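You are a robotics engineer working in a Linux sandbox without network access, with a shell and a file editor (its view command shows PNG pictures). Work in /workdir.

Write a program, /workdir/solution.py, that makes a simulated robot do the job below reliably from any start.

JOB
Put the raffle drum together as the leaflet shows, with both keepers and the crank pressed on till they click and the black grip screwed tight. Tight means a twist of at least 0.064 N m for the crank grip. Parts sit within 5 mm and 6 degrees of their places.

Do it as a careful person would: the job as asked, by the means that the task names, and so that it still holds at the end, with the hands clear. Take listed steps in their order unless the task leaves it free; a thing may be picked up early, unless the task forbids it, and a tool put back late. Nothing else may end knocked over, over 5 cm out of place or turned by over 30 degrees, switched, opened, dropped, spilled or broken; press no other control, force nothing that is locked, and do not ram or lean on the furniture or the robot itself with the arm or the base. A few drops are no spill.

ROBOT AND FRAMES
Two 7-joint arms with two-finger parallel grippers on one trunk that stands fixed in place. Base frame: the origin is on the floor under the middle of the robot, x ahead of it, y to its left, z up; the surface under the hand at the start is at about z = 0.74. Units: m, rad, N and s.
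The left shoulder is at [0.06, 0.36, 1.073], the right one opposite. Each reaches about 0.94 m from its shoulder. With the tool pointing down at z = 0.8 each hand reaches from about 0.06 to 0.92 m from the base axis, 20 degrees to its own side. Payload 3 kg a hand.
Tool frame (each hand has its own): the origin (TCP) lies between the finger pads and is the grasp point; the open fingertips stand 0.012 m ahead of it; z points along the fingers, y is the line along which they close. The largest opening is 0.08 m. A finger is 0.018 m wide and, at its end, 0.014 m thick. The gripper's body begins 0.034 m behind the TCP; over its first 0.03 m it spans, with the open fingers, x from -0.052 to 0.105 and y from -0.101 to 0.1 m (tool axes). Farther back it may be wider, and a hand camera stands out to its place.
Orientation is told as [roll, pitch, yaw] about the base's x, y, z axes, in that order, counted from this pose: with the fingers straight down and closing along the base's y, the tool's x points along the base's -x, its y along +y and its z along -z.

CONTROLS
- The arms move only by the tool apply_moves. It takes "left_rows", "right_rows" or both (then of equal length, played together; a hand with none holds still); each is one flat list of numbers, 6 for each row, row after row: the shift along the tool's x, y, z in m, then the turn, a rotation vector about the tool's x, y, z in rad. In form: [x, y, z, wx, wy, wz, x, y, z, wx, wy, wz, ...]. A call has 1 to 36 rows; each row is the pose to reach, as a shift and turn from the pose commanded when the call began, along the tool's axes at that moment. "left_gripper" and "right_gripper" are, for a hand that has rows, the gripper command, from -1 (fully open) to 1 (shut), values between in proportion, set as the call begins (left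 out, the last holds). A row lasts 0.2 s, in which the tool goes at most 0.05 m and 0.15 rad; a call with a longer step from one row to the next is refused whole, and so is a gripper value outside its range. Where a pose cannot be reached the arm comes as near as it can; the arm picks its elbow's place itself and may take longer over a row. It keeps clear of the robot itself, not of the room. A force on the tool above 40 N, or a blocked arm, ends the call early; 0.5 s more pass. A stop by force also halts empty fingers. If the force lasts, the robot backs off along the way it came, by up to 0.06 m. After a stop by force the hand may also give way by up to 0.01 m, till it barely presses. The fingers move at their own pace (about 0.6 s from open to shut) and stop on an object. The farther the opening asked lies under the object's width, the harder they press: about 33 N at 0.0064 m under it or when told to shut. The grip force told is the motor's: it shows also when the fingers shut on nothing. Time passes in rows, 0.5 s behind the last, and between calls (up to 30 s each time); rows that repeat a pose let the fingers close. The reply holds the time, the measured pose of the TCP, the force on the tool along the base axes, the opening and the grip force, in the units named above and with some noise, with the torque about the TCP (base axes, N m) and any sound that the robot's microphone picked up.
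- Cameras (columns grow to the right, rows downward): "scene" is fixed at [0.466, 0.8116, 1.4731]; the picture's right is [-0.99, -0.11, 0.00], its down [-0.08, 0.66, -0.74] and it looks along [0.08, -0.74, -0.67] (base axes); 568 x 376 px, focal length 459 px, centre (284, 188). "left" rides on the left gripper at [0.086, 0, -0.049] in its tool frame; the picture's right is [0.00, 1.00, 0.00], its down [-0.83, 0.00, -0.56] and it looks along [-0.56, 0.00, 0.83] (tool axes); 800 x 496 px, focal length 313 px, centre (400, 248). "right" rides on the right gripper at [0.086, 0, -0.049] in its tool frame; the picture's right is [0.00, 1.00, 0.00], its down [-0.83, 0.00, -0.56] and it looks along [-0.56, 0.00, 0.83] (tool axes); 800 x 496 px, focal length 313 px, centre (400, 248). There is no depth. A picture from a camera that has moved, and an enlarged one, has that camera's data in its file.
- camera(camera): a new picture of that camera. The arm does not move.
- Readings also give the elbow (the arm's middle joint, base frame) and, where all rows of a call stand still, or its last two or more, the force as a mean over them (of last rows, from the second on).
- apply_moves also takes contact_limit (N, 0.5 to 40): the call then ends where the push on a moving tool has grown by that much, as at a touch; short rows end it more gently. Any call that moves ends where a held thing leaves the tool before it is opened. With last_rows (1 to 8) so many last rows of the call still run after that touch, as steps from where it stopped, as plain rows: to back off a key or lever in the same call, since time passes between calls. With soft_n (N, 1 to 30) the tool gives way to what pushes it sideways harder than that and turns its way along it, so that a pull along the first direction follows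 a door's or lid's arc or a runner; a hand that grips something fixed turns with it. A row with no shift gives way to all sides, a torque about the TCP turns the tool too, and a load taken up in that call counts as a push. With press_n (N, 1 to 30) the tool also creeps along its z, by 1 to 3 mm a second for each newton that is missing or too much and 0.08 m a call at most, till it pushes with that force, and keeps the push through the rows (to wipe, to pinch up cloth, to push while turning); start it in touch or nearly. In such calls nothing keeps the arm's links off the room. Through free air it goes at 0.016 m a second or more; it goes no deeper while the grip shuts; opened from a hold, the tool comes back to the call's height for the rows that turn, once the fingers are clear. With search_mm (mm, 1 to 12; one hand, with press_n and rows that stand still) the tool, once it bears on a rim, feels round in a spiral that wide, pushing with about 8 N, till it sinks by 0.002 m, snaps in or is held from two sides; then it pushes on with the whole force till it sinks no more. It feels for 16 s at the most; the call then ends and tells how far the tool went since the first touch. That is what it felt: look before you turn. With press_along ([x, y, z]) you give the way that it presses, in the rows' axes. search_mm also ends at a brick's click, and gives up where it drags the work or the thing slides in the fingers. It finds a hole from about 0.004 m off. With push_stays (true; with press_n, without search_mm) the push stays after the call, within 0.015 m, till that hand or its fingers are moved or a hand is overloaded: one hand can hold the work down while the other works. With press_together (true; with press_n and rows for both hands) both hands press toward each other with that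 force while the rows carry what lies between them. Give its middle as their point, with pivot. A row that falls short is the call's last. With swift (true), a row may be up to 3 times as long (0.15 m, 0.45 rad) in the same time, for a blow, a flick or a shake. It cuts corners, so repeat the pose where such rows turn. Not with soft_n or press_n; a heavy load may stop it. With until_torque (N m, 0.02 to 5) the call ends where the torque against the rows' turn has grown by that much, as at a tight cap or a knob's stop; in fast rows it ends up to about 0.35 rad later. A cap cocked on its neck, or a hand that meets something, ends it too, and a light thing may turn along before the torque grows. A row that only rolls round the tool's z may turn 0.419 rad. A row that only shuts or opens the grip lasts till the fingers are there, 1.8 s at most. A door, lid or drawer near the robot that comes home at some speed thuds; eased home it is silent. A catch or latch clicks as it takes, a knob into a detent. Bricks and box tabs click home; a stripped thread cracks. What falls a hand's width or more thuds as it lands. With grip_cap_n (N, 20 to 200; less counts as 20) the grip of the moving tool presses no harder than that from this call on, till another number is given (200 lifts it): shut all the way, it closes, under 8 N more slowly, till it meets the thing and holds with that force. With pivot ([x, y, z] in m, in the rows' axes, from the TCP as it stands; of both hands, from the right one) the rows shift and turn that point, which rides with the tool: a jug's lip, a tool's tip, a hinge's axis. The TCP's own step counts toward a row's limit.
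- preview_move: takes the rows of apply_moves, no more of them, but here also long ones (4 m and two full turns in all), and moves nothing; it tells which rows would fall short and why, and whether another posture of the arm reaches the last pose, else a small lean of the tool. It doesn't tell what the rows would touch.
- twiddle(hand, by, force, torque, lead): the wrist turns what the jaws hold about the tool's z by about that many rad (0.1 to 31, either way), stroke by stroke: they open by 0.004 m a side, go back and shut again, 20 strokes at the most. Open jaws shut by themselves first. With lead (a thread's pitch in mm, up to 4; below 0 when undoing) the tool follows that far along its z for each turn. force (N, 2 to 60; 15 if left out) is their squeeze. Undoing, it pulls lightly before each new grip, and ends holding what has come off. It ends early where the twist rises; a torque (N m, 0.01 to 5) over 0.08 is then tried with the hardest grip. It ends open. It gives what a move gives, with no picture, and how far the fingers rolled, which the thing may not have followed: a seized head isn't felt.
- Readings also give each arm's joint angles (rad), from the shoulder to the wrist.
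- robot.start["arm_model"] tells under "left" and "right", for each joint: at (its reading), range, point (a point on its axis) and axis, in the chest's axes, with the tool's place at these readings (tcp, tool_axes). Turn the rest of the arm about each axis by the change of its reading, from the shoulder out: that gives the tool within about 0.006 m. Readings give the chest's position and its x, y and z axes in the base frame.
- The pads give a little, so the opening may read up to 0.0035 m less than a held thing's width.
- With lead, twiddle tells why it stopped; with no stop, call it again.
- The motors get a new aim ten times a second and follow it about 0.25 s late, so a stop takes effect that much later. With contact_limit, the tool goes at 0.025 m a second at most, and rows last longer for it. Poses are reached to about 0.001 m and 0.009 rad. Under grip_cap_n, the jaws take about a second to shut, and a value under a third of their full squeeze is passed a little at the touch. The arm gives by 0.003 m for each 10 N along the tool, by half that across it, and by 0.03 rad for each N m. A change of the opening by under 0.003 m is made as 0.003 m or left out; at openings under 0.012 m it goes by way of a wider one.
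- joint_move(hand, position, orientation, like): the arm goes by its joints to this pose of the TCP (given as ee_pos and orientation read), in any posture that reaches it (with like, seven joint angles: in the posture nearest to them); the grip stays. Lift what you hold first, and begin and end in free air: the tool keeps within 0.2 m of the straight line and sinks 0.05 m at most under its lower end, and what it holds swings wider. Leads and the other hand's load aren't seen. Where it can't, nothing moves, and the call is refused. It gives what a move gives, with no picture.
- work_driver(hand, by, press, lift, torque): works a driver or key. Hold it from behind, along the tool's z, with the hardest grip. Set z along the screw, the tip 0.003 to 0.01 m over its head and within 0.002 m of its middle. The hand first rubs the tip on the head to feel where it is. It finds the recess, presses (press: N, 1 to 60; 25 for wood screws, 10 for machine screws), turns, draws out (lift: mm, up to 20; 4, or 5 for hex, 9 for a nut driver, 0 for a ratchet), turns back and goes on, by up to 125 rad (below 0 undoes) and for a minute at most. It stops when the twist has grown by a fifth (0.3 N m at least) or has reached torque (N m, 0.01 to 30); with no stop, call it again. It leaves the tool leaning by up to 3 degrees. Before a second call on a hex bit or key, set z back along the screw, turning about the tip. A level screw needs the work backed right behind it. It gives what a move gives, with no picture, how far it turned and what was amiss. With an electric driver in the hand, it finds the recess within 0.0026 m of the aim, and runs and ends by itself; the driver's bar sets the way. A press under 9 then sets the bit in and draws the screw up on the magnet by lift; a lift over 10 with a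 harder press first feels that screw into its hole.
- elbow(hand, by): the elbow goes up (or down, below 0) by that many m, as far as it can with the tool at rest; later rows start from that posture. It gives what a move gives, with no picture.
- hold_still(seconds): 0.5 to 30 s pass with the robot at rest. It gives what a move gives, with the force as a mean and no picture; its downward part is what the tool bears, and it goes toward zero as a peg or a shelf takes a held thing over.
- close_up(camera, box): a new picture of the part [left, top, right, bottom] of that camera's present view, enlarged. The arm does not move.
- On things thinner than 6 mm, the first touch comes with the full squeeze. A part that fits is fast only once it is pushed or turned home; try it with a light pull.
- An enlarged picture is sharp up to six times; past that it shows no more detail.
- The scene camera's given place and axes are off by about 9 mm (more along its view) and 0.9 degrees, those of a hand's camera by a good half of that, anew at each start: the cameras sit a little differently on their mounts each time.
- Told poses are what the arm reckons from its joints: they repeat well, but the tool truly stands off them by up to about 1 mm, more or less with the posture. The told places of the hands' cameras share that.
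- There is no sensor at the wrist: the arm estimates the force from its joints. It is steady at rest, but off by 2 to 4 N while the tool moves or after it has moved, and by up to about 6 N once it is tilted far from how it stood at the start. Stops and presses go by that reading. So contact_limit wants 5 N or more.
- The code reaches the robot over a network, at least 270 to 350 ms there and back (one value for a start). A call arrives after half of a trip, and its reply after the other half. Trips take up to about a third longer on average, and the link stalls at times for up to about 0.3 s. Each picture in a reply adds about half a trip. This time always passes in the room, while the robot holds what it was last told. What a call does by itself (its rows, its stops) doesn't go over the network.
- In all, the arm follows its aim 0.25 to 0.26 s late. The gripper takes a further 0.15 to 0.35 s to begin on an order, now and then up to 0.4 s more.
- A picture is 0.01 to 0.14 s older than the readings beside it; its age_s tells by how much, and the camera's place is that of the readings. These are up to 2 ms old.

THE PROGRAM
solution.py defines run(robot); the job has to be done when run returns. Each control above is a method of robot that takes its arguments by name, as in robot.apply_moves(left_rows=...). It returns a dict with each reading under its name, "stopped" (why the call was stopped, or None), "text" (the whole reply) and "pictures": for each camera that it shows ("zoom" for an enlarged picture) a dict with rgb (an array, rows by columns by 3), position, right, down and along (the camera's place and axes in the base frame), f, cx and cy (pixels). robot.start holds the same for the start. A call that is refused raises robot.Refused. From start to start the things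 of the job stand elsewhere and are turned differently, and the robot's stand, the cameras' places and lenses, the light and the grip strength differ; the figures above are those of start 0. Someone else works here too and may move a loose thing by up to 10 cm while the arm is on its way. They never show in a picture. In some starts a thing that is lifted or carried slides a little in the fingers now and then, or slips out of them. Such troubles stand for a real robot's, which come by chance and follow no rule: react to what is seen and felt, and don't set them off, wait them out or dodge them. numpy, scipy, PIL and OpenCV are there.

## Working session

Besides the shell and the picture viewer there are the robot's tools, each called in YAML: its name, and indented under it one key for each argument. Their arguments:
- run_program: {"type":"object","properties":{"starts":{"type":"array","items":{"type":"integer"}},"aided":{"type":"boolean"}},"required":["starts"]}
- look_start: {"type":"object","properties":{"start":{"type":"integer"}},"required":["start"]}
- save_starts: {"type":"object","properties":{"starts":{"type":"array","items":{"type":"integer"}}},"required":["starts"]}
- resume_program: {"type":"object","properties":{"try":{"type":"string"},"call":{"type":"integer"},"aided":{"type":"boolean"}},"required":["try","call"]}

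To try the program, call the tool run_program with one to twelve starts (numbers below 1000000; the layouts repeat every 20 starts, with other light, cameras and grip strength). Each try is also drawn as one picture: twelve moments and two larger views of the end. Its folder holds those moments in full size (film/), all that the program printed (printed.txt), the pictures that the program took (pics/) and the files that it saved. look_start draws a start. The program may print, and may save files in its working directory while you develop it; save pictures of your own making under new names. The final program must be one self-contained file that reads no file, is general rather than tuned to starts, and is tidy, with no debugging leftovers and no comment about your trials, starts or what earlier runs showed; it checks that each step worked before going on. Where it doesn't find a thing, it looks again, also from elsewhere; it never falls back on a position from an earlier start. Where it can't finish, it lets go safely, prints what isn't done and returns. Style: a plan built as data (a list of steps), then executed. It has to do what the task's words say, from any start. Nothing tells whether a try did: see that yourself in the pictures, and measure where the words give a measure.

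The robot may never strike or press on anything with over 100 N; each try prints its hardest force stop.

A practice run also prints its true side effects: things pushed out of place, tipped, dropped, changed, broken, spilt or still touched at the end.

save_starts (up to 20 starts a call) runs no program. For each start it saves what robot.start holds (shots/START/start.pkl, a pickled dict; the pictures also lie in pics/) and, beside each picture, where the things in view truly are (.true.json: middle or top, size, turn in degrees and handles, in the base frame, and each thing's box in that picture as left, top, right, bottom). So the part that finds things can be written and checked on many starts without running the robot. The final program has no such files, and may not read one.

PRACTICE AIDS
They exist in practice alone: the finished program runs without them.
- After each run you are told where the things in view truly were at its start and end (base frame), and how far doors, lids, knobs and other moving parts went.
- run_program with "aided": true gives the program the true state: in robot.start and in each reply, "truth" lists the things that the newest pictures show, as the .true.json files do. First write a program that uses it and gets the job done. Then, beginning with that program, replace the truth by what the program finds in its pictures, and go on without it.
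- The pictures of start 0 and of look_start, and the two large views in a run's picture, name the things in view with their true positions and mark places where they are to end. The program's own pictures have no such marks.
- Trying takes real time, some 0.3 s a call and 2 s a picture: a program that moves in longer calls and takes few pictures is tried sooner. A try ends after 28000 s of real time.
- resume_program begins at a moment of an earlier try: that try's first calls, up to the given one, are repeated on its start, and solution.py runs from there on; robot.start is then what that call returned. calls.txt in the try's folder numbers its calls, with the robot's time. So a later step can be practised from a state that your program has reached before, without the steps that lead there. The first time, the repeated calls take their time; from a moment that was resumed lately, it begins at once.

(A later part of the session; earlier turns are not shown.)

```bash
cd /workdir && cat dev/m5_find.py dev/m7_sight.py
```

```text
# ---------------------------------------------------------------- finding things on the table

TABLE = 0.74
AREA = np.array([(0.18, -0.7), (1.15, 0.7)])


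class Overhead:
    """Views redrawn as seen from above, at any height over the table."""

    def __init__(self, views, cell, area=AREA):
        self.views, self.cell, self.origin = views, cell, area[0]
        self.grid = np.dstack(np.meshgrid(*(np.arange(a, b, cell) for a, b in area.T), indexing="ij"))
        self.shape = self.grid.shape[:2]
        self.masks = [np.where(v.covered(v.screens, 2), 0, 255).astype(np.uint8) for v in views]
        self.fields = {}

    def pictures(self, height):
        """Each view's picture at that height, and where it is valid."""
        for view, mask in zip(self.views, self.masks):
            to_camera = (inv(view.camera) @ pose((*self.origin, TABLE + height)))[:3]
            lens = np.array([(view.f, 0, view.middle[0]), (0, view.f, view.middle[1]), Z])
            H = lens @ to_camera[:, (1, 0, 3)] * (self.cell, self.cell, 1)
            rgb, valid = (cv2.warpPerspective(image, H, self.shape[::-1],
                                              flags=cv2.INTER_LINEAR | cv2.WARP_INVERSE_MAP)
                          for image in (view.rgb, mask))
            yield rgb, cv2.erode(valid, np.ones((5, 5))) > 250

    def field(self, height):
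        """The direction of the edges (as a doubled angle), strong where all views agree on it."""
        level = round(height / self.cell)
        if level not in self.fields:
            total, count = np.zeros((2, *self.shape), np.float32), np.zeros(self.shape, np.float32)
            for rgb, valid in self.pictures(level * self.cell):
                xx, yy, xy = gradient_products(rgb, 0.8)
                total += np.array([yy - xx, -2 * xy]) * (valid / (xx + yy + 0.03))
                count += valid
            self.fields[level] = total / np.maximum(count, 0.6 * len(self.views))
        return self.fields[level]

    def near_tone(self, tone, height):
        """The cells near which a third of the views or more show that tone."""
        points = np.dstack([self.grid, np.full(self.shape, TABLE + height)])
        votes = sum(cv2.remap(cv2.blur(v.tones[tone].astype(np.float32), (11, 11)),
                              v.project(points).astype(np.float32), None, cv2.INTER_NEAREST) > 0.1
                    for v in self.views)
        return votes >= len(self.views) / 4

    def candidates(self, kind, rest, count):
        """The poses in which a thing resting that way lines up best with the edges."""
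        at, along, _ = kind.solid.seen_edges(apply(inv(rest), 5 * Z))
        at, along = apply(rest, at), along @ rest[:3, :3].T
        chosen = spread(at, 60)
        at, angles = at[chosen], heading(along[chosen].T)
        middle = (at[:, :2].min(0) + at[:, :2].max(0)) / 2
        flat = (at[:, :2] - middle) / self.cell
        rim = int(np.linalg.norm(flat, axis=1).max()) + 2
        fields = {z: np.pad(self.field(z * self.cell), ((0, 0), (rim, rim), (rim, rim)))
                  for z in set(np.round(at[:, 2] / self.cell))}
        best, best_yaw = np.zeros((2, *self.shape), np.float32)
        for yaw in np.linspace(0, 2 * np.pi, 2 * rim + 8, endpoint=False):
            score = np.zeros(self.shape, np.float32)
            cells = np.round(flat @ turns(2, yaw)[:2, :2].T).astype(int) + rim
            for (i, j), z, angle in zip(cells, np.round(at[:, 2] / self.cell), 2 * (angles + yaw)):
                for plane, weight in zip(fields[z], (np.cos(angle), np.sin(angle))):
                    cv2.scaleAdd(plane[i:i + self.shape[0], j:j + self.shape[1]], weight / len(at), score, score)
            best_yaw[score > best] = yaw
            best = np.maximum(best, score)
        if kind.tone:
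            best *= self.near_tone(kind.tone, apply(rest, kind.solid.centre)[2])
        peaks = np.argwhere((best > 0.15) & (best == cv2.dilate(best, np.ones((7, 7)))))
        peaks = sorted(map(tuple, peaks), key=lambda p: -best[p])[:count]
        return [(best[p], pose((*self.grid[p], TABLE), Z * best_yaw[p]) @ pose((*-middle, 0)) @ rest) for p in peaks]


def gradient_products(rgb, blur):
    dx, dy = (cv2.Sobel(np.sqrt(rgb + 10), -1, *order, scale=1 / 8) for order in ((0, 1), (1, 0)))
    return [cv2.GaussianBlur(cv2.transform(a * b, np.ones((1, 3))), (0, 0), blur)
            for a, b in ((dx, dx), (dy, dy), (dx, dy))]


def tone_match(kind, T, views):
    """How well the thing's colour fills its outline and stops there, in the better half of the views."""
    matches = []
    for view in views:
        free = ~view.covered(view.screens, 1)
        inner, near, far = (view.covered([(kind.solid, T)], grow) & free for grow in (0, 2, 6))
        if inner.sum() > 30:
            tone = view.tones[kind.tone]
            matches.append(tone[inner].mean() - 2 * tone[far & ~near].sum() / max((far & ~near).sum(), 1))
    return np.mean(sorted(matches)[len(matches) // 2:]) if matches else 0.0


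def fit_lying(solid, T, views, reach=5 * MM):
    return fit(solid, T, views, (10, 10, 0.1, 0.05, 0.05, 8), pose(apply(T, solid.centre)), reach)


def marked_way(T, views):
    """Of the poses in which the drum's body looks the same, the one that puts its square end and hatch right."""
    T = max((T @ half for half in HALF_TURNS), key=lambda S: evidence(SQUARE_END, S, views, [(DRUM, S)]))
    rolled = max((T @ twin for twin in DRUMS.twins), key=lambda S: evidence(HATCH, S, views))
    return rolled if evidence(HATCH, rolled, views) > max(evidence(HATCH, T, views), 0) + 25 else T


def right_way_round(kind, T, views):
    """Decides between a lying thing's pose and the same turned end for end."""
    if kind is DRUMS:
        return marked_way(T, views)
    middle = pose(apply(T, kind.solid.centre))
    found, turned = (fit_lying(kind.solid, middle @ half @ inv(middle) @ T, views) for half in HALF_TURNS)
    return turned.T if turned.score > found.score + 0.03 else T


def sightings(kind, overhead, taken, rests):
    """Where a thing of that kind may lie outside the solids `taken`, with the merit of each sighting, best first."""
    found = []
    for rest in rests:
        free = ((score, T) for score, T in overhead.candidates(kind, rest, 30)
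                if all(clearance(kind.solid, T, *body, 0) > -4 * MM for body in taken))
        for score, T in itertools.islice(free, 5 if kind.tone else 2):
            best = fit_lying(kind.solid, T, overhead.views, max(2 * overhead.cell, 5 * MM))
            best.score += score + (tone_match(kind, best.T, overhead.views) if kind.tone else 0)
            found.append(best)
    return sorted(found, reverse=True)


def any_rest(kind):
    """A part's ways to lie: on the table, on the sign's rest or the like, or on the base."""
    return [pose(height * Z) @ rest for height in (0, 0.013, 0.026) for rest in kind.rests]


def search(kind, views, taken):
    """The likeliest pose of a thing of that kind (or None), and whether that is beyond doubt."""
    overhead = Overhead(views, (4 if kind.solid.radius > 0.1 else 2.5) * MM)
    found = sightings(kind, overhead, taken, kind.rests[:1])
    if found and found[0].score > kind.merit:
        return right_way_round(kind, found[0].T, views), True
    found = sightings(kind, overhead, taken, any_rest(kind)) if kind.grasps else []
    return found[0].T if found and found[0].score > 0.6 * kind.merit else None, False


def examine(kind, T, views):
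    """The pose, lying or leaning, that enlarged views show for a part near T; None if they don't show one."""
    solid, middle = kind.solid, apply(T, kind.solid.centre)[:2]
    overhead = Overhead(views, solid.radius / 30, np.array([middle - 2.2 * solid.radius, middle + 2.2 * solid.radius]))
    lying = [found.T for found in sightings(kind, overhead, [], any_rest(kind))[:10]]
    lying += [fit_lying(solid, pose(apply(T, solid.centre)) @ HALF_TURNS[1] @ pose(-apply(T, solid.centre)) @ T, views).T
              for T in lying]
    leaning = [fit(solid, T, views, (5, 5, 5, 10, 10, 10), pose(apply(T, solid.centre)), 6 * MM).T for T in lying]
    merits = [evidence(solid, T, views) * weight for poses, weight in ((lying, 1.2), (leaning, 1)) for T in poses]
    best = (lying + leaning)[np.argmax(merits)]
    if max(merits) > 0:
        return marked_way(best, views) if kind is DRUMS else best


class TableTop:
    """Where the table is bare (or bears only the kit), and where other things lie on it."""

    CELL = 4 * MM
    CLUTTER = 0.022

    def __init__(self, views, kit):
        fine = Overhead(views, self.CELL / 2)
        rough, seen = np.zeros((2, *fine.grid[::2, ::2].shape[:2]), int)
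        for rgb, valid in fine.pictures(0):
            detail = np.sqrt(cv2.GaussianBlur(rgb, (0, 0), 0.6)) - np.sqrt(cv2.GaussianBlur(rgb, (0, 0), 1.5))
            valid = ~grown(~valid, 2)
            rough += grown(valid & (np.linalg.norm(detail, axis=2) > 0.2), 2)[::2, ::2]
            seen += valid[::2, ::2]
        self.grid = fine.grid[::2, ::2]
        smooth = np.where(seen > 0, rough < seen.clip(max=2), self.footprint(kit, 0.05)) | self.footprint(kit, 0.008)
        _, patches = cv2.connectedComponents((~grown(~smooth, 3)).astype(np.uint8))
        self.bare = ~grown(~grown(np.isin(patches, patches[self.footprint(kit)]) & (patches > 0), 7), 4)
        rows, columns = (np.flatnonzero(count > 0.35 * count.max()) for count in map(self.bare.sum, (1, 0)))
        top = np.zeros_like(self.bare)
        top[rows[0]:rows[-1], columns[0]:columns[-1]] = True
        self.front = self.grid[rows[0], 0, 0]
        self.clutter = top & grown(~grown(self.bare, 5), 2)

    def cells(self, points):
        cells = np.round((np.asarray(points)[..., :2] - AREA[0]) / self.CELL).astype(int)
        return cells.clip(0, np.array(self.grid.shape[:2]) - 1)

    def footprint(self, bodies, margin=0.0):
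        mask = np.zeros(self.grid.shape[:2], np.uint8)
        for solid, T in bodies:
            cells = self.cells(apply(T, solid.corners))[:, ::-1]
            cv2.fillConvexPoly(mask, cv2.convexHull(cells.astype(np.int32)), 1)
        return grown(mask, round(margin / self.CELL))

    def space(self, bodies):
        """For each cell, the distance to the nearest of the bodies, other things or the table's edge."""
        return cv2.distanceTransform((self.bare & ~self.footprint(bodies)).astype(np.uint8), cv2.DIST_L2, 5) * self.CELL

    def height(self, points):
        """How high the points are over the table and the other things on it."""
        return points[:, 2] - TABLE - self.CLUTTER * self.clutter[tuple(self.cells(points).T)]


def grown(mask, cells):
    disc = cv2.getStructuringElement(cv2.MORPH_ELLIPSE, (2 * cells + 1,) * 2)
    return cv2.dilate(mask.astype(np.uint8), disc) > 0


# ---------------------------------------------------------------- keeping track of things

SEEN = 0.5


def look(bench, arm, points=None, zoom=4):
    """A view from the arm's camera, if points are given an enlarged one of these."""
    view, other = View(arm.picture(points, zoom), arm.fix), bench.other(arm)
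    hands = gripper(view.tool, arm.width)[1:] + gripper(other.T, other.width)
    view.scene = {thing: thing.body for thing in bench.placed()} | dict(enumerate(hands))
    return view


def sight(thing, views, reach=5 * MM):
    """Fits a thing to the views, near the place where it should be."""
    solid, own = thing.kind.solid, [view.onto(thing) for view in views]
    if thing.joint is FORKS:
        turned = thing.parent.T @ thing.seat @ spin(X, twist(thing.place)[3])
        return max(fit(solid, turned @ spin(X, a * DEG), own, FORKS.play, reach=reach) for a in range(-25, 26, 10))
    if thing.joint:
        return fit(solid, thing.parent.T @ thing.seat, own, thing.joint.play, reach=reach)
    if thing.parent:
        return fit(solid, thing.T, own, (0.5, 0.5, 0.5, 0.7, 0.7, 0.7), thing.parent.T, reach)
    return fit_lying(solid, thing.T, own, reach)


def locate(thing, views):
    """Corrects the place of a thing and of what it is mounted on; tells whether it is there."""
    if thing.joint:
        locate(thing.parent, views)
    found = sight(thing, views)
    if found.score > SEEN:
        thing.T = found.T
    return found.score > SEEN


def locate_load(arm, view):
    """Corrects the place of the part in the arm's fingers."""
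    part, tool = arm.load, view.tool
    solid, guess, own = part.kind.solid, tool @ part.place, [view.onto(part)]
    found = fit(solid, guess, own, (1, 0.3, 0.03, 0.3, 0.4, 0.7), tool, 2.5 * MM, 0.3 * MM)
    if found.score < 0.7 or np.linalg.norm(apply(found.T, solid.centre) - apply(guess, solid.centre)) > 1.5 * MM:
        starts = [tool @ pose((x * MM, 0, z * MM), Y * a * DEG) @ part.place
                  for x, z in ((0, 0), (0, 6), (-5, 0), (5, 0)) for a in (0, -8, 8, -20, 20)]
        found = max(fit(solid, start, own, (3, 0.3, 3, 0.3, 8, 3), tool, 5 * MM, 0.3 * MM) for start in starts)
    if found.score < SEEN:
        raise Setback(f"can't make out the {part.kind.name} in the fingers")
    part.place = inv(tool) @ found.T
    view.scene[part] = part.body
    if np.any(np.greater(gap(arm.grasp.G, inv(part.place)), (4 * MM, 5 * DEG))):
        arm.grasp = replace(arm.grasp, G=inv(part.place))
        raise Slide(f"the {part.kind.name} keeps sliding in the fingers")


def take_stock(bench, views):
    """Checks that all loose things lie where they did and searches for those that don't.

    Returns the parts that need a closer look."""
    sign, rest = bench.the(SIGNS), bench.the(RESTS)
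    missing, doubtful = [], []
    for thing in bench.things:
        if thing.parent is None and (thing is not rest or sign.joint):
            found = thing.place is not None and sight(thing, views)
            if found and found.score > SEEN:
                thing.T = found.T
            elif not found or found.share > 0.3:
                missing.append(thing)
    for thing in missing:
        views = [view.onto(thing) for view in views]
        if thing.kind.grasps:
            thing.lose()
    for thing in missing:
        taken = [other.body for other in bench.placed() if other.parent is None and other not in (thing, rest)]
        T, sure = search(thing.kind, views, taken)
        if T is not None:
            thing.place = T
            if thing is sign and rest.place is None:
                rest.place = T @ inv(SIGNS.rests[0])
            if thing.kind.grasps and (bench.top or not sure):
                doubtful.append(thing)
            for view in views:
                view.scene |= {seen: seen.body for seen in (thing, rest) if seen.place is not None}
    return doubtful
```

```bash
cd /workdir && cat dev/m6_plan.py
```

```text
# ---------------------------------------------------------------- planning moves

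BACK = pose((0, 0, -0.07))
FIRST_TURN = 4.4


@dataclass
class Obstacles:
    """Placed solids, each with the berth that it is given, and balls (x, y, z, radius)."""
    bodies: list = field(default_factory=list)
    balls: np.ndarray = field(default_factory=lambda: np.zeros((0, 4)))

    def with_bodies(self, bodies):
        return Obstacles(self.bodies + [(*body, 0) for body in bodies], self.balls)

    def with_arm(self, arm, q, opening):
        hand = [(*body, 8 * MM) for body in gripper(arm.kin.tool(q), opening)]
        return Obstacles(self.bodies + hand, np.vstack([self.balls, arm.kin.balls(q) + (0, 0, 0, 0.015)]))

    def gap_to(self, bodies, enough=0.03):
        for solid, T in bodies:
            for other, S, berth in self.bodies:
                berth += 2 * MM * (solid is PALM)
                enough = clearance(solid, T, other, S, enough + berth) - berth
                if enough < 0:
                    return enough
            enough = np.min(solid.distance(apply(inv(T), self.balls[:, :3])) - self.balls[:, 3], initial=enough)
        return enough

    def gap_to_balls(self, balls):
        centres, radii = balls[:, :3], balls[:, 3]
        gaps = [centres[:, 2] - TABLE - TableTop.CLUTTER]
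        gaps += [solid.distance(apply(inv(T), centres)) - berth for solid, T, berth in self.bodies]
        gaps += [np.linalg.norm(centres - ball[:3], axis=1) - ball[3] for ball in self.balls]
        return np.min(np.array(gaps) - radii)


@dataclass(eq=False)
class Move:
    """A hand's visit to a part at the pose T, with its postures there, drawn back empty, and lifted."""
    arm: Arm
    grasp: Grasp
    T: np.ndarray
    cost: float
    at: np.ndarray
    back: np.ndarray
    lifted: np.ndarray = None
    action: str = None
    detail: object = None

    def meant(self, action, detail=None, cost=0.0):
        return replace(self, action=action, detail=detail, cost=self.cost + cost)


def cheapest(moves):
    return min(filter(None, moves), key=lambda move: move.cost, default=None)


class Bench:
    """What is known of the table, the things on it and the two arms."""

    def __init__(self, arms, kinds):
        self.arms = arms
        self.things = [Thing(kind) for kind in kinds]
        self.top = None

    def the(self, kind):
        return next(thing for thing in self.things if thing.kind is kind)

    def placed(self):
        return [thing for thing in self.things if thing.place is not None]

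    def lying(self):
        """The parts that lie loose."""
        return [thing for thing in self.placed() if thing.kind.grasps and thing.parent is None]

    def spare(self, kind):
        return [thing for thing in self.placed() if thing.kind is kind and not thing.joint]

    def mounted(self, kind=None):
        return [thing for thing in self.things if thing.joint and kind in (None, thing.kind)]

    def free_seats(self, joint):
        return [(host, seat) for host in self.things if host.kind is joint.host for seat in joint.seats
                if not any(thing.parent is host and thing.seat is seat for thing in self.things)]

    def other(self, arm):
        return self.arms[arm is self.arms[0]]

    def over_table(self, bodies):
        points = np.vstack([apply(T, solid.probes) for solid, T in bodies])
        return np.min(self.top.height(points) if self.top else points[:, 2] - TABLE)


class Planner:
    """Finds moves that keep `leeway` (rad) in the joints and a `berth` round all that isn't being worked on."""

    def __init__(self, bench, leeway=0.1, berth=2 * MM):
        self.bench, self.leeway, self.berth = bench, leeway, berth

    def obstacles(self, *ignored):
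        def berth(thing):
            return 0 if thing.joint else self.berth + 10 * MM * (thing.kind is LEAFLETS)
        return Obstacles([(*thing.body, berth(thing)) for thing in self.bench.placed() if thing not in ignored])

    def reach(self, arm, grasp, T, obstacles, lift=None, roll=0.0):
        """The visit with that grasp, during which the part moves by `lift` or the tool rolls; None if it can't be."""
        kin, tool = arm.kin, T @ grasp.G
        if np.linalg.norm(tool[:3, 3] - kin.shoulder) > 1 or tool[2, 2] > 0.3:
            return None
        Q = kin.postures(tool, self.leeway)
        rolled = Q + np.eye(7)[6] * roll * kin.signs[6]
        fits = kin.leeway(rolled) > self.leeway
        if not fits.any():
            return None
        Q, strain = Q[fits], np.maximum(kin.strain(Q[fits]), kin.strain(rolled[fits]))
        ends = [tool @ BACK] + ([] if lift is None else [pose(lift) @ tool])
        room = 0.012
        for P in [tool, *(blend(tool, end, share) for end in ends for share in (0.25, 0.55, 1)), *rolling(tool, roll)]:
            hand = gripper(P, grasp.opening)
            if self.bench.over_table(hand) < 0.8 * MM or (room := obstacles.gap_to(hand, room)) < 0:
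                return None
        for i in np.argsort(strain)[::8][:6]:
            postures = [Q[i]] + [kin.nearest(end, Q[i], self.leeway) for end in ends]
            if all(q is not None and obstacles.gap_to_balls(kin.balls(q)) > 5 * MM for q in postures):
                return Move(arm, grasp, T, strain[i] + grasp.cost + 1 - room / 0.012, *postures)

    def picks(self, thing, obstacles):
        for arm, grasp, twin in itertools.product(self.bench.arms, thing.kind.grasps, thing.kind.twins):
            yield self.reach(arm, grasp, thing.T @ twin, obstacles, thing.kind.lift * Z)

    def seating(self, arm, grasp, joint, S, obstacles):
        """The visit that puts a part on the seat at S."""
        lift = S[:3, 2] * (joint.depth * MM + joint.part.lift)
        if joint.fastening == "thread":
            return cheapest(self.reach(arm, grasp, S @ spin(Z, a * DEG), obstacles, lift, FIRST_TURN)
                            for a in range(0, 360, 15))
        return cheapest(self.reach(arm, grasp, S @ twin, obstacles, lift) for twin in joint.part.twins)

    def hold(self, arm, obstacles):
        """The visit that steadies the drum by the hub at its round end."""
        axle = upright(self.bench.the(DRUMS).T)
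        return cheapest(self.reach(arm, grasp, axle, obstacles) for grasp in HUB_HOLDS)

    def turning(self, arm, crank, angle, obstacles):
        """The visit that turns the crank by its hub; near a half turn it may go either way round."""
        angles = [a for a in (angle, angle - np.copysign(2 * np.pi, angle)) if abs(a) < 3.8]
        moves = [(self.reach(arm, grasp, crank, obstacles, roll=-a), a) for grasp in CRANK_HOLDS for a in angles]
        return cheapest(move.meant("turn", a) for move, a in moves if move)

    def lookout(self, arm, point):
        """A posture in which the camera looks steeply down on a point, from the arm's own side."""
        kin, obstacles, options = arm.kin, self.obstacles(), []
        for yaw, pitch in itertools.product(range(0, 91, 15), (10, 20)):
            turn = spin(Z, -arm.side * yaw * DEG) @ spin(Y, pitch * DEG) @ DOWN
            T = pose(point) @ turn @ pose(-apply(MOUNT, (0, -0.06, 0.3)))
            if len(kin.postures(T)) and obstacles.gap_to(gripper(T, arm.width)) > 0.02:
                q = kin.easiest(T)
                options.append((kin.strain(q) + abs(yaw - 45) / 45, q))
        return min(needed(options, "look at the drum"), key=lambda option: option[0])[1]

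    def workable(self, joint):
        """Whether a seat is within reach with the base where it is (and, for the crank, all that follows)."""
        bench = self.bench
        fixed = self.obstacles(*bench.spare(joint.part), *bench.lying(), bench.the(CRANKS))

        def seats(arm, joint, poses):
            return any(self.seating(arm, grasp, joint, S, fixed)
                       for S in poses for grasp in joint.part.grasps if grasp.final)

        def serves(arm):
            if joint.steadied:
                raised = bench.the(BASES).T @ FORKS.seats[0] @ spin(X, np.pi) @ SQUARE.seats[0]
                if not (self.turning(arm, raised, np.pi, fixed) and self.hold(bench.other(arm), fixed)
                        and seats(arm, STUD, [raised @ STUD.seats[0]])):
                    return False
            return joint is STUD or seats(arm, joint, [host.T @ seat for host, seat in bench.free_seats(joint)])

        return any(map(serves, bench.arms))

    def in_the_way(self, bodies):
        """The lying parts that these bodies would touch or make hard to pick up."""
        now, zone = self.obstacles(*self.bench.lying()), Obstacles().with_bodies(bodies)

        def shut_in(part):
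            easy, hard = (cheapest(self.picks(part, around)) for around in (now, now.with_bodies(bodies)))
            return easy is not None and (hard is None or hard.cost > easy.cost + 1.5)

        return [part for part in self.bench.lying()
                if part.kind is not SIGNS and (zone.gap_to([part.body]) < 0.012 or shut_in(part))]

    def part_for(self, joint):
        """A part that can be brought to the joint, if possible the one nearest to the base; None if there is none."""
        base = self.bench.the(BASES)
        parts = sorted(self.bench.spare(joint.part), key=lambda part: (not part.parent, gap(part.T, base.T)[0]))
        return next((part for part in parts if self.route(part, joint)), None)

    def ready(self, joint):
        """Whether the joint can be made without moving the base."""
        if joint is STUD:
            grip = self.bench.the(GRIPS)
            return self.workable(joint) and bool(grip.parent or any(self.picks(grip, self.obstacles(grip))))
        return self.workable(joint) and bool(self.part_for(joint))

    def spots(self, thing, keep_out):
        """Poses in which a part could be laid down, on bare table and well apart from all else."""
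        top, solid = self.bench.top, thing.kind.solid
        others = [other.body for other in self.bench.placed() if other is not thing]
        spare = top.space(others + list(keep_out)) - solid.radius
        merit = spare.clip(max=0.06) - 0.2 * np.linalg.norm(top.grid - (0.48, 0), axis=2)
        merit[spare < 0.012] = -np.inf
        for _ in range(6):
            if np.isfinite(merit.max()):
                spot = top.grid[np.unravel_index(merit.argmax(), merit.shape)]
                merit[np.linalg.norm(top.grid - spot, axis=2) < 0.09] = -np.inf
                for rest, yaw in itertools.product(thing.kind.rests, range(0, 360, 45)):
                    if apply(rest, solid.corners)[:, 2].min() < 1 * MM:
                        yield pose((*spot, TABLE), Z * yaw * DEG) @ rest

    def route(self, thing, joint=None, keep_out=()):
        """The cheapest picks, hand-overs and put-downs that bring a part to a seat, or else out of the way."""
        bench, kind = self.bench, thing.kind
        obstacles = self.obstacles(thing)
        holds = list(itertools.product(bench.arms, kind.grasps))
        places = [thing.T, *self.spots(thing, keep_out)]
        meetings = [[pose((max(0.46, bench.top.front + 0.13), y, z), turns(2, yaw * DEG) @ R)
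                     for yaw in (0, 45) for R in Rotation.create_group("O").as_matrix()]
                    for y, z in ((0, 0.94), (0, 1.05), (-0.12, 0.96), (0.12, 0.96), (0, 1.13))]

        @cache
        def offers(hold, meeting):
            moves = (self.reach(*hold, P, obstacles) for P in meetings[meeting]
                     if obstacles.gap_to([(kind.solid, P)]) > 0.02)
            return list(filter(None, moves))

        def passes(mover, stayer):
            """Whether one arm can come and go while the other stays."""
            crowd = Obstacles().with_arm(stayer.arm, stayer.at, stayer.grasp.width)
            return all(crowd.gap_to_balls(mover.arm.kin.balls(q)) > 0
                       for q in (mover.at, *np.linspace(mover.back, mover.arm.parked, 10)))

        def hand_over(giver, taker):
            twins = [twin for twin in kind.twins if fit_together(giver[1], taker[1], twin)]
            for meeting in range(len(meetings) if twins else 0):
                pairs = [(given, self.reach(*taker, given.T @ twin, obstacles))
                         for given in offers(giver, meeting) for twin in twins]
                if move := cheapest(taken.meant("hand_over", given, given.cost + 0.4 * meeting) for given, taken in pairs
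                                    if taken and passes(taken, given) and passes(given, taken)):
                    return move

        def visit(action, hold, place):
            around = obstacles.with_bodies(keep_out if place else ())
            move = cheapest(self.reach(*hold, places[place] @ twin, around, kind.lift * Z) for twin in kind.twins)
            return move and move.meant(action)

        def seat(hold):
            moves = [(self.seating(*hold, joint, host.T @ S, obstacles), (joint, host, S))
                     for host, S in bench.free_seats(joint)]
            return cheapest(move.meant("seat", where) for move, where in moves if move)

        start = (thing.parent, thing.parent.grasp) if thing.parent else 0
        endings = {hold: seat(hold) for hold in filter(None, [start, *holds]) if joint and hold[1].final
                   and (not joint.steadied or self.hold(bench.other(hold[0]), obstacles))}
        endings = {hold: move for hold, move in endings.items() if move}

        def still_to_pay(state):
            if not joint:
                return 0
            return endings[state].cost if state in endings else min(m.cost for m in endings.values()) + (
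                1.5 if isinstance(state, int) else 6)

        def options(state):
            """The next states, each with its toll, the least that its move may cost, and the search for that."""
            if isinstance(state, int):
                return [(hold, 0, 1.5 + hold[1].cost, partial(visit, "pick", hold, state)) for hold in holds]
            return ([(hold, 3, 3 + hold[1].cost + state[1].cost, partial(hand_over, state, hold))
                     for hold in holds if hold[0] is not state[0]]
                    + [(place, 4, 1.5, partial(visit, "put", state, place)) for place in range(1, len(places))])

        order, done = itertools.count(), set()
        queue = [(0, 0, 0, start, [], None)]
        while queue and (endings or not joint):
            _, _, cost, state, moves, search_move = heapq.heappop(queue)
            if state in done:
                continue
            if search_move:
                least, move = search_move[0], search_move[1]()
                if move:
                    cost += max(move.cost, least)
                    heapq.heappush(queue, (cost + still_to_pay(state), -next(order), cost, state, moves + [move], None))
                continue
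            if state is None or not joint and isinstance(state, int) and state > 0:
                return moves
            done.add(state)
            if state in endings:
                heapq.heappush(queue, (cost + endings[state].cost, -next(order), 0, None, moves + [endings[state]], None))
            for after, toll, least, look_for in options(state):
                heapq.heappush(queue, (cost + toll + least + still_to_pay(after), next(order), cost + toll, after,
                                       moves, (least, look_for)))

    def base_path(self, joint, movable):
        """The cheapest way to slide the base over bare table to where the joint can be made with ease."""
        bench, top = self.bench, self.bench.top
        base = bench.the(BASES)
        start, stride = base.T, 4
        fixed = [thing for thing in bench.placed() if thing.parent is None and thing not in (base, *movable)]
        cell = top.cells(start[:3, 3])
        thinned = np.s_[cell[0] % stride::stride, cell[1] % stride::stride]

        def space_round_base(things):
            space, layers = top.space([thing.body for thing in things]), []
            for k in range(18):
                shape = top.footprint([(BASE, pose((*top.grid[40, 40], 0), start[:3, :3]) @ spin(Z, k * 10 * DEG))])
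                layers.append(cv2.erode(space, shape[:81, :81].astype(np.uint8))[thinned])
            return np.array(layers * 2)

        free, centres = space_round_base(fixed), top.grid[thinned] - top.grid[tuple(cell)] + start[:2, 3]
        origin = (0, *(cell // stride))
        toll = 1 + (0.035 - free).clip(min=0) ** 2 * 1e4 + 2 * (space_round_base(movable) < np.minimum(free, 0.02))
        toll[(free < min(0.01, max(free[origin], top.CELL))) | (np.abs(centres[..., 1]) > 0.35)
             | (centres[..., 0] > max(0.74, start[0, 3] + 0.02))] = np.inf
        toll[origin] = 1
        nodes, edges = np.arange(toll.size).reshape(toll.shape), []
        for step in list(itertools.product((-1, 0, 1), repeat=3))[:13]:
            weight = (toll + np.roll(toll, step, (0, 1, 2))) * np.linalg.norm(np.multiply(step, (1.2, 1, 1)))
            edges.append(np.array([weight, nodes, np.roll(nodes, step, (0, 1, 2))])[:, np.isfinite(weight)])
        weights, *ends = np.hstack(edges)
        costs, before = dijkstra(coo_matrix((weights, np.array(ends, int)), (toll.size,) * 2), directed=False,
                                 indices=nodes[origin], return_predecessors=True)

        def place(node):
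            k, i, j = np.unravel_index(node, toll.shape)
            return pose((*centres[i, j], start[2, 3]), start[:3, :3]) @ spin(Z, k * 10 * DEG)

        goals = nodes[:, origin[1] % 2::2, origin[2] % 2::2].ravel()
        goals = sorted(goals[np.isfinite(costs[goals])], key=lambda node: costs[node] + 6 * toll.flat[node])
        try:
            for judge in (Planner(bench, 0.25, 12 * MM), self):
                for goal in goals[1:600]:
                    base.T = place(goal)
                    if judge.workable(joint) and (joint.part is not SIGNS or self.ready(joint)):
                        path = [goal]
                        while before[path[0]] >= 0:
                            path.insert(0, before[path[0]])
                        return [place(node) for node in path]
        finally:
            base.T = start

    def drag(self, path):
        """The visit to a post by which the base can be led farthest along the path."""
        bench, moves = self.bench, []
        base = bench.the(BASES)
        others = self.obstacles(base, *bench.mounted())
        for arm, post, grasp in itertools.product(bench.arms, bench.mounted(POSTS), POST_HOLDS):
            move = self.reach(arm, grasp, post.T, self.obstacles(post))
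            q, count = move and move.at, 0
            while q is not None and count + 1 < len(path):
                tool = path[count + 1] @ post.place @ grasp.G
                q = arm.kin.nearest(tool, q, 0.2)
                if (q is None or arm.kin.nearest(tool @ BACK, q, 0.15) is None
                        or min(others.gap_to(gripper(tool, grasp.opening)), others.gap_to_balls(arm.kin.balls(q))) < 0.008):
                    break
                count += 1
            if count:
                moves.append(move.meant("drag", (post, path[1:count + 1]), -5 * count))
        return cheapest(moves)

    def way(self, arm, goal):
        """Postures through which the arm can swing to the goal, clear of all else."""
        bench, kin, other = self.bench, arm.kin, self.bench.other(arm)
        obstacles = self.obstacles(arm.load).with_arm(other, other.q, other.width)
        sags = [] if not arm.load else [0, 15 * DEG] if arm.load.kind is DRUMS else [0]

        def room(q):
            tool = kin.tool(q)
            bodies = gripper(tool, arm.width) + [(arm.load.kind.solid, tool @ spin(Y, sag) @ arm.load.place)
                                                 for sag in sags]
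            return min(obstacles.gap_to(bodies), bench.over_table(bodies), obstacles.gap_to_balls(kin.balls(q)))

        def escapes(q):
            """Postures with the tool raised, drawn back or drawn to the arm's own side."""
            T = kin.tool(q)
            rises = [max(height - T[2, 3], 0) * Z for height in (0.93, 1.03, 1.15)]
            inward = 0.15 * (kin.shoulder - T[:3, 3]) * (1, 1, 0)
            shifts = rises + [rises[1] + inward, rises[2] + inward, -0.1 * T[:3, 2], 0.25 * arm.side * Y]
            postures = (kin.nearest(pose(shift) @ T, q) for shift in shifts if shift.any())
            return [[]] + [[posture] for posture in postures if posture is not None]

        ends = [(q, 0.7 * room(q) - 1 * MM) for q in (arm.q, goal)]

        def lack(way, bearable):
            worst = 0
            for a, b in zip([arm.q] + way, way):
                for q in np.linspace(a, b, int(np.abs(b - a) @ (12, 12, 10, 10, 6, 6, 4)) + 2)[1:]:
                    wanted = min(0.025, *(gap + 0.04 * np.abs(q - end).max() for end, gap in ends))
                    worst = max(worst, wanted - room(q))
                    if worst > bearable:
                        return True
            return False

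        ways = [sum(legs, []) for legs in itertools.product(escapes(arm.q), ([], [arm.parked]), escapes(goal), [[goal]])]
        ways.sort(key=lambda way: np.sum(np.linalg.norm(np.diff([arm.q] + way, axis=0), axis=1) + 0.3))
        for bearable, way in itertools.product((0, 8 * MM, 16 * MM), ways):
            if not lack(way, bearable):
                return [b for a, b in zip([arm.q] + way, way) if np.abs(b - a).max() > 0.02]
        raise Setback(f"the {arm.name} arm has no clear way")


def rolling(tool, roll):
    return [tool @ spin(Z, a) for a in np.linspace(0, roll, int(np.ceil(abs(roll) / 0.2)) + 1)[1:]]


def fit_together(first, second, twin):
    """Whether two hands can hold one part with these grasps, and each can come and go while the other holds."""
    grasps = [(first, first.G), (second, twin @ second.G)]
    return all(Obstacles().with_bodies(gripper(G, holding.width)).gap_to(
        gripper(blend(H, H @ BACK, share), moving.opening)) > 3 * MM
        for (holding, G), (moving, H) in (grasps, grasps[::-1]) for share in (0, 0.3, 0.6, 1))
```

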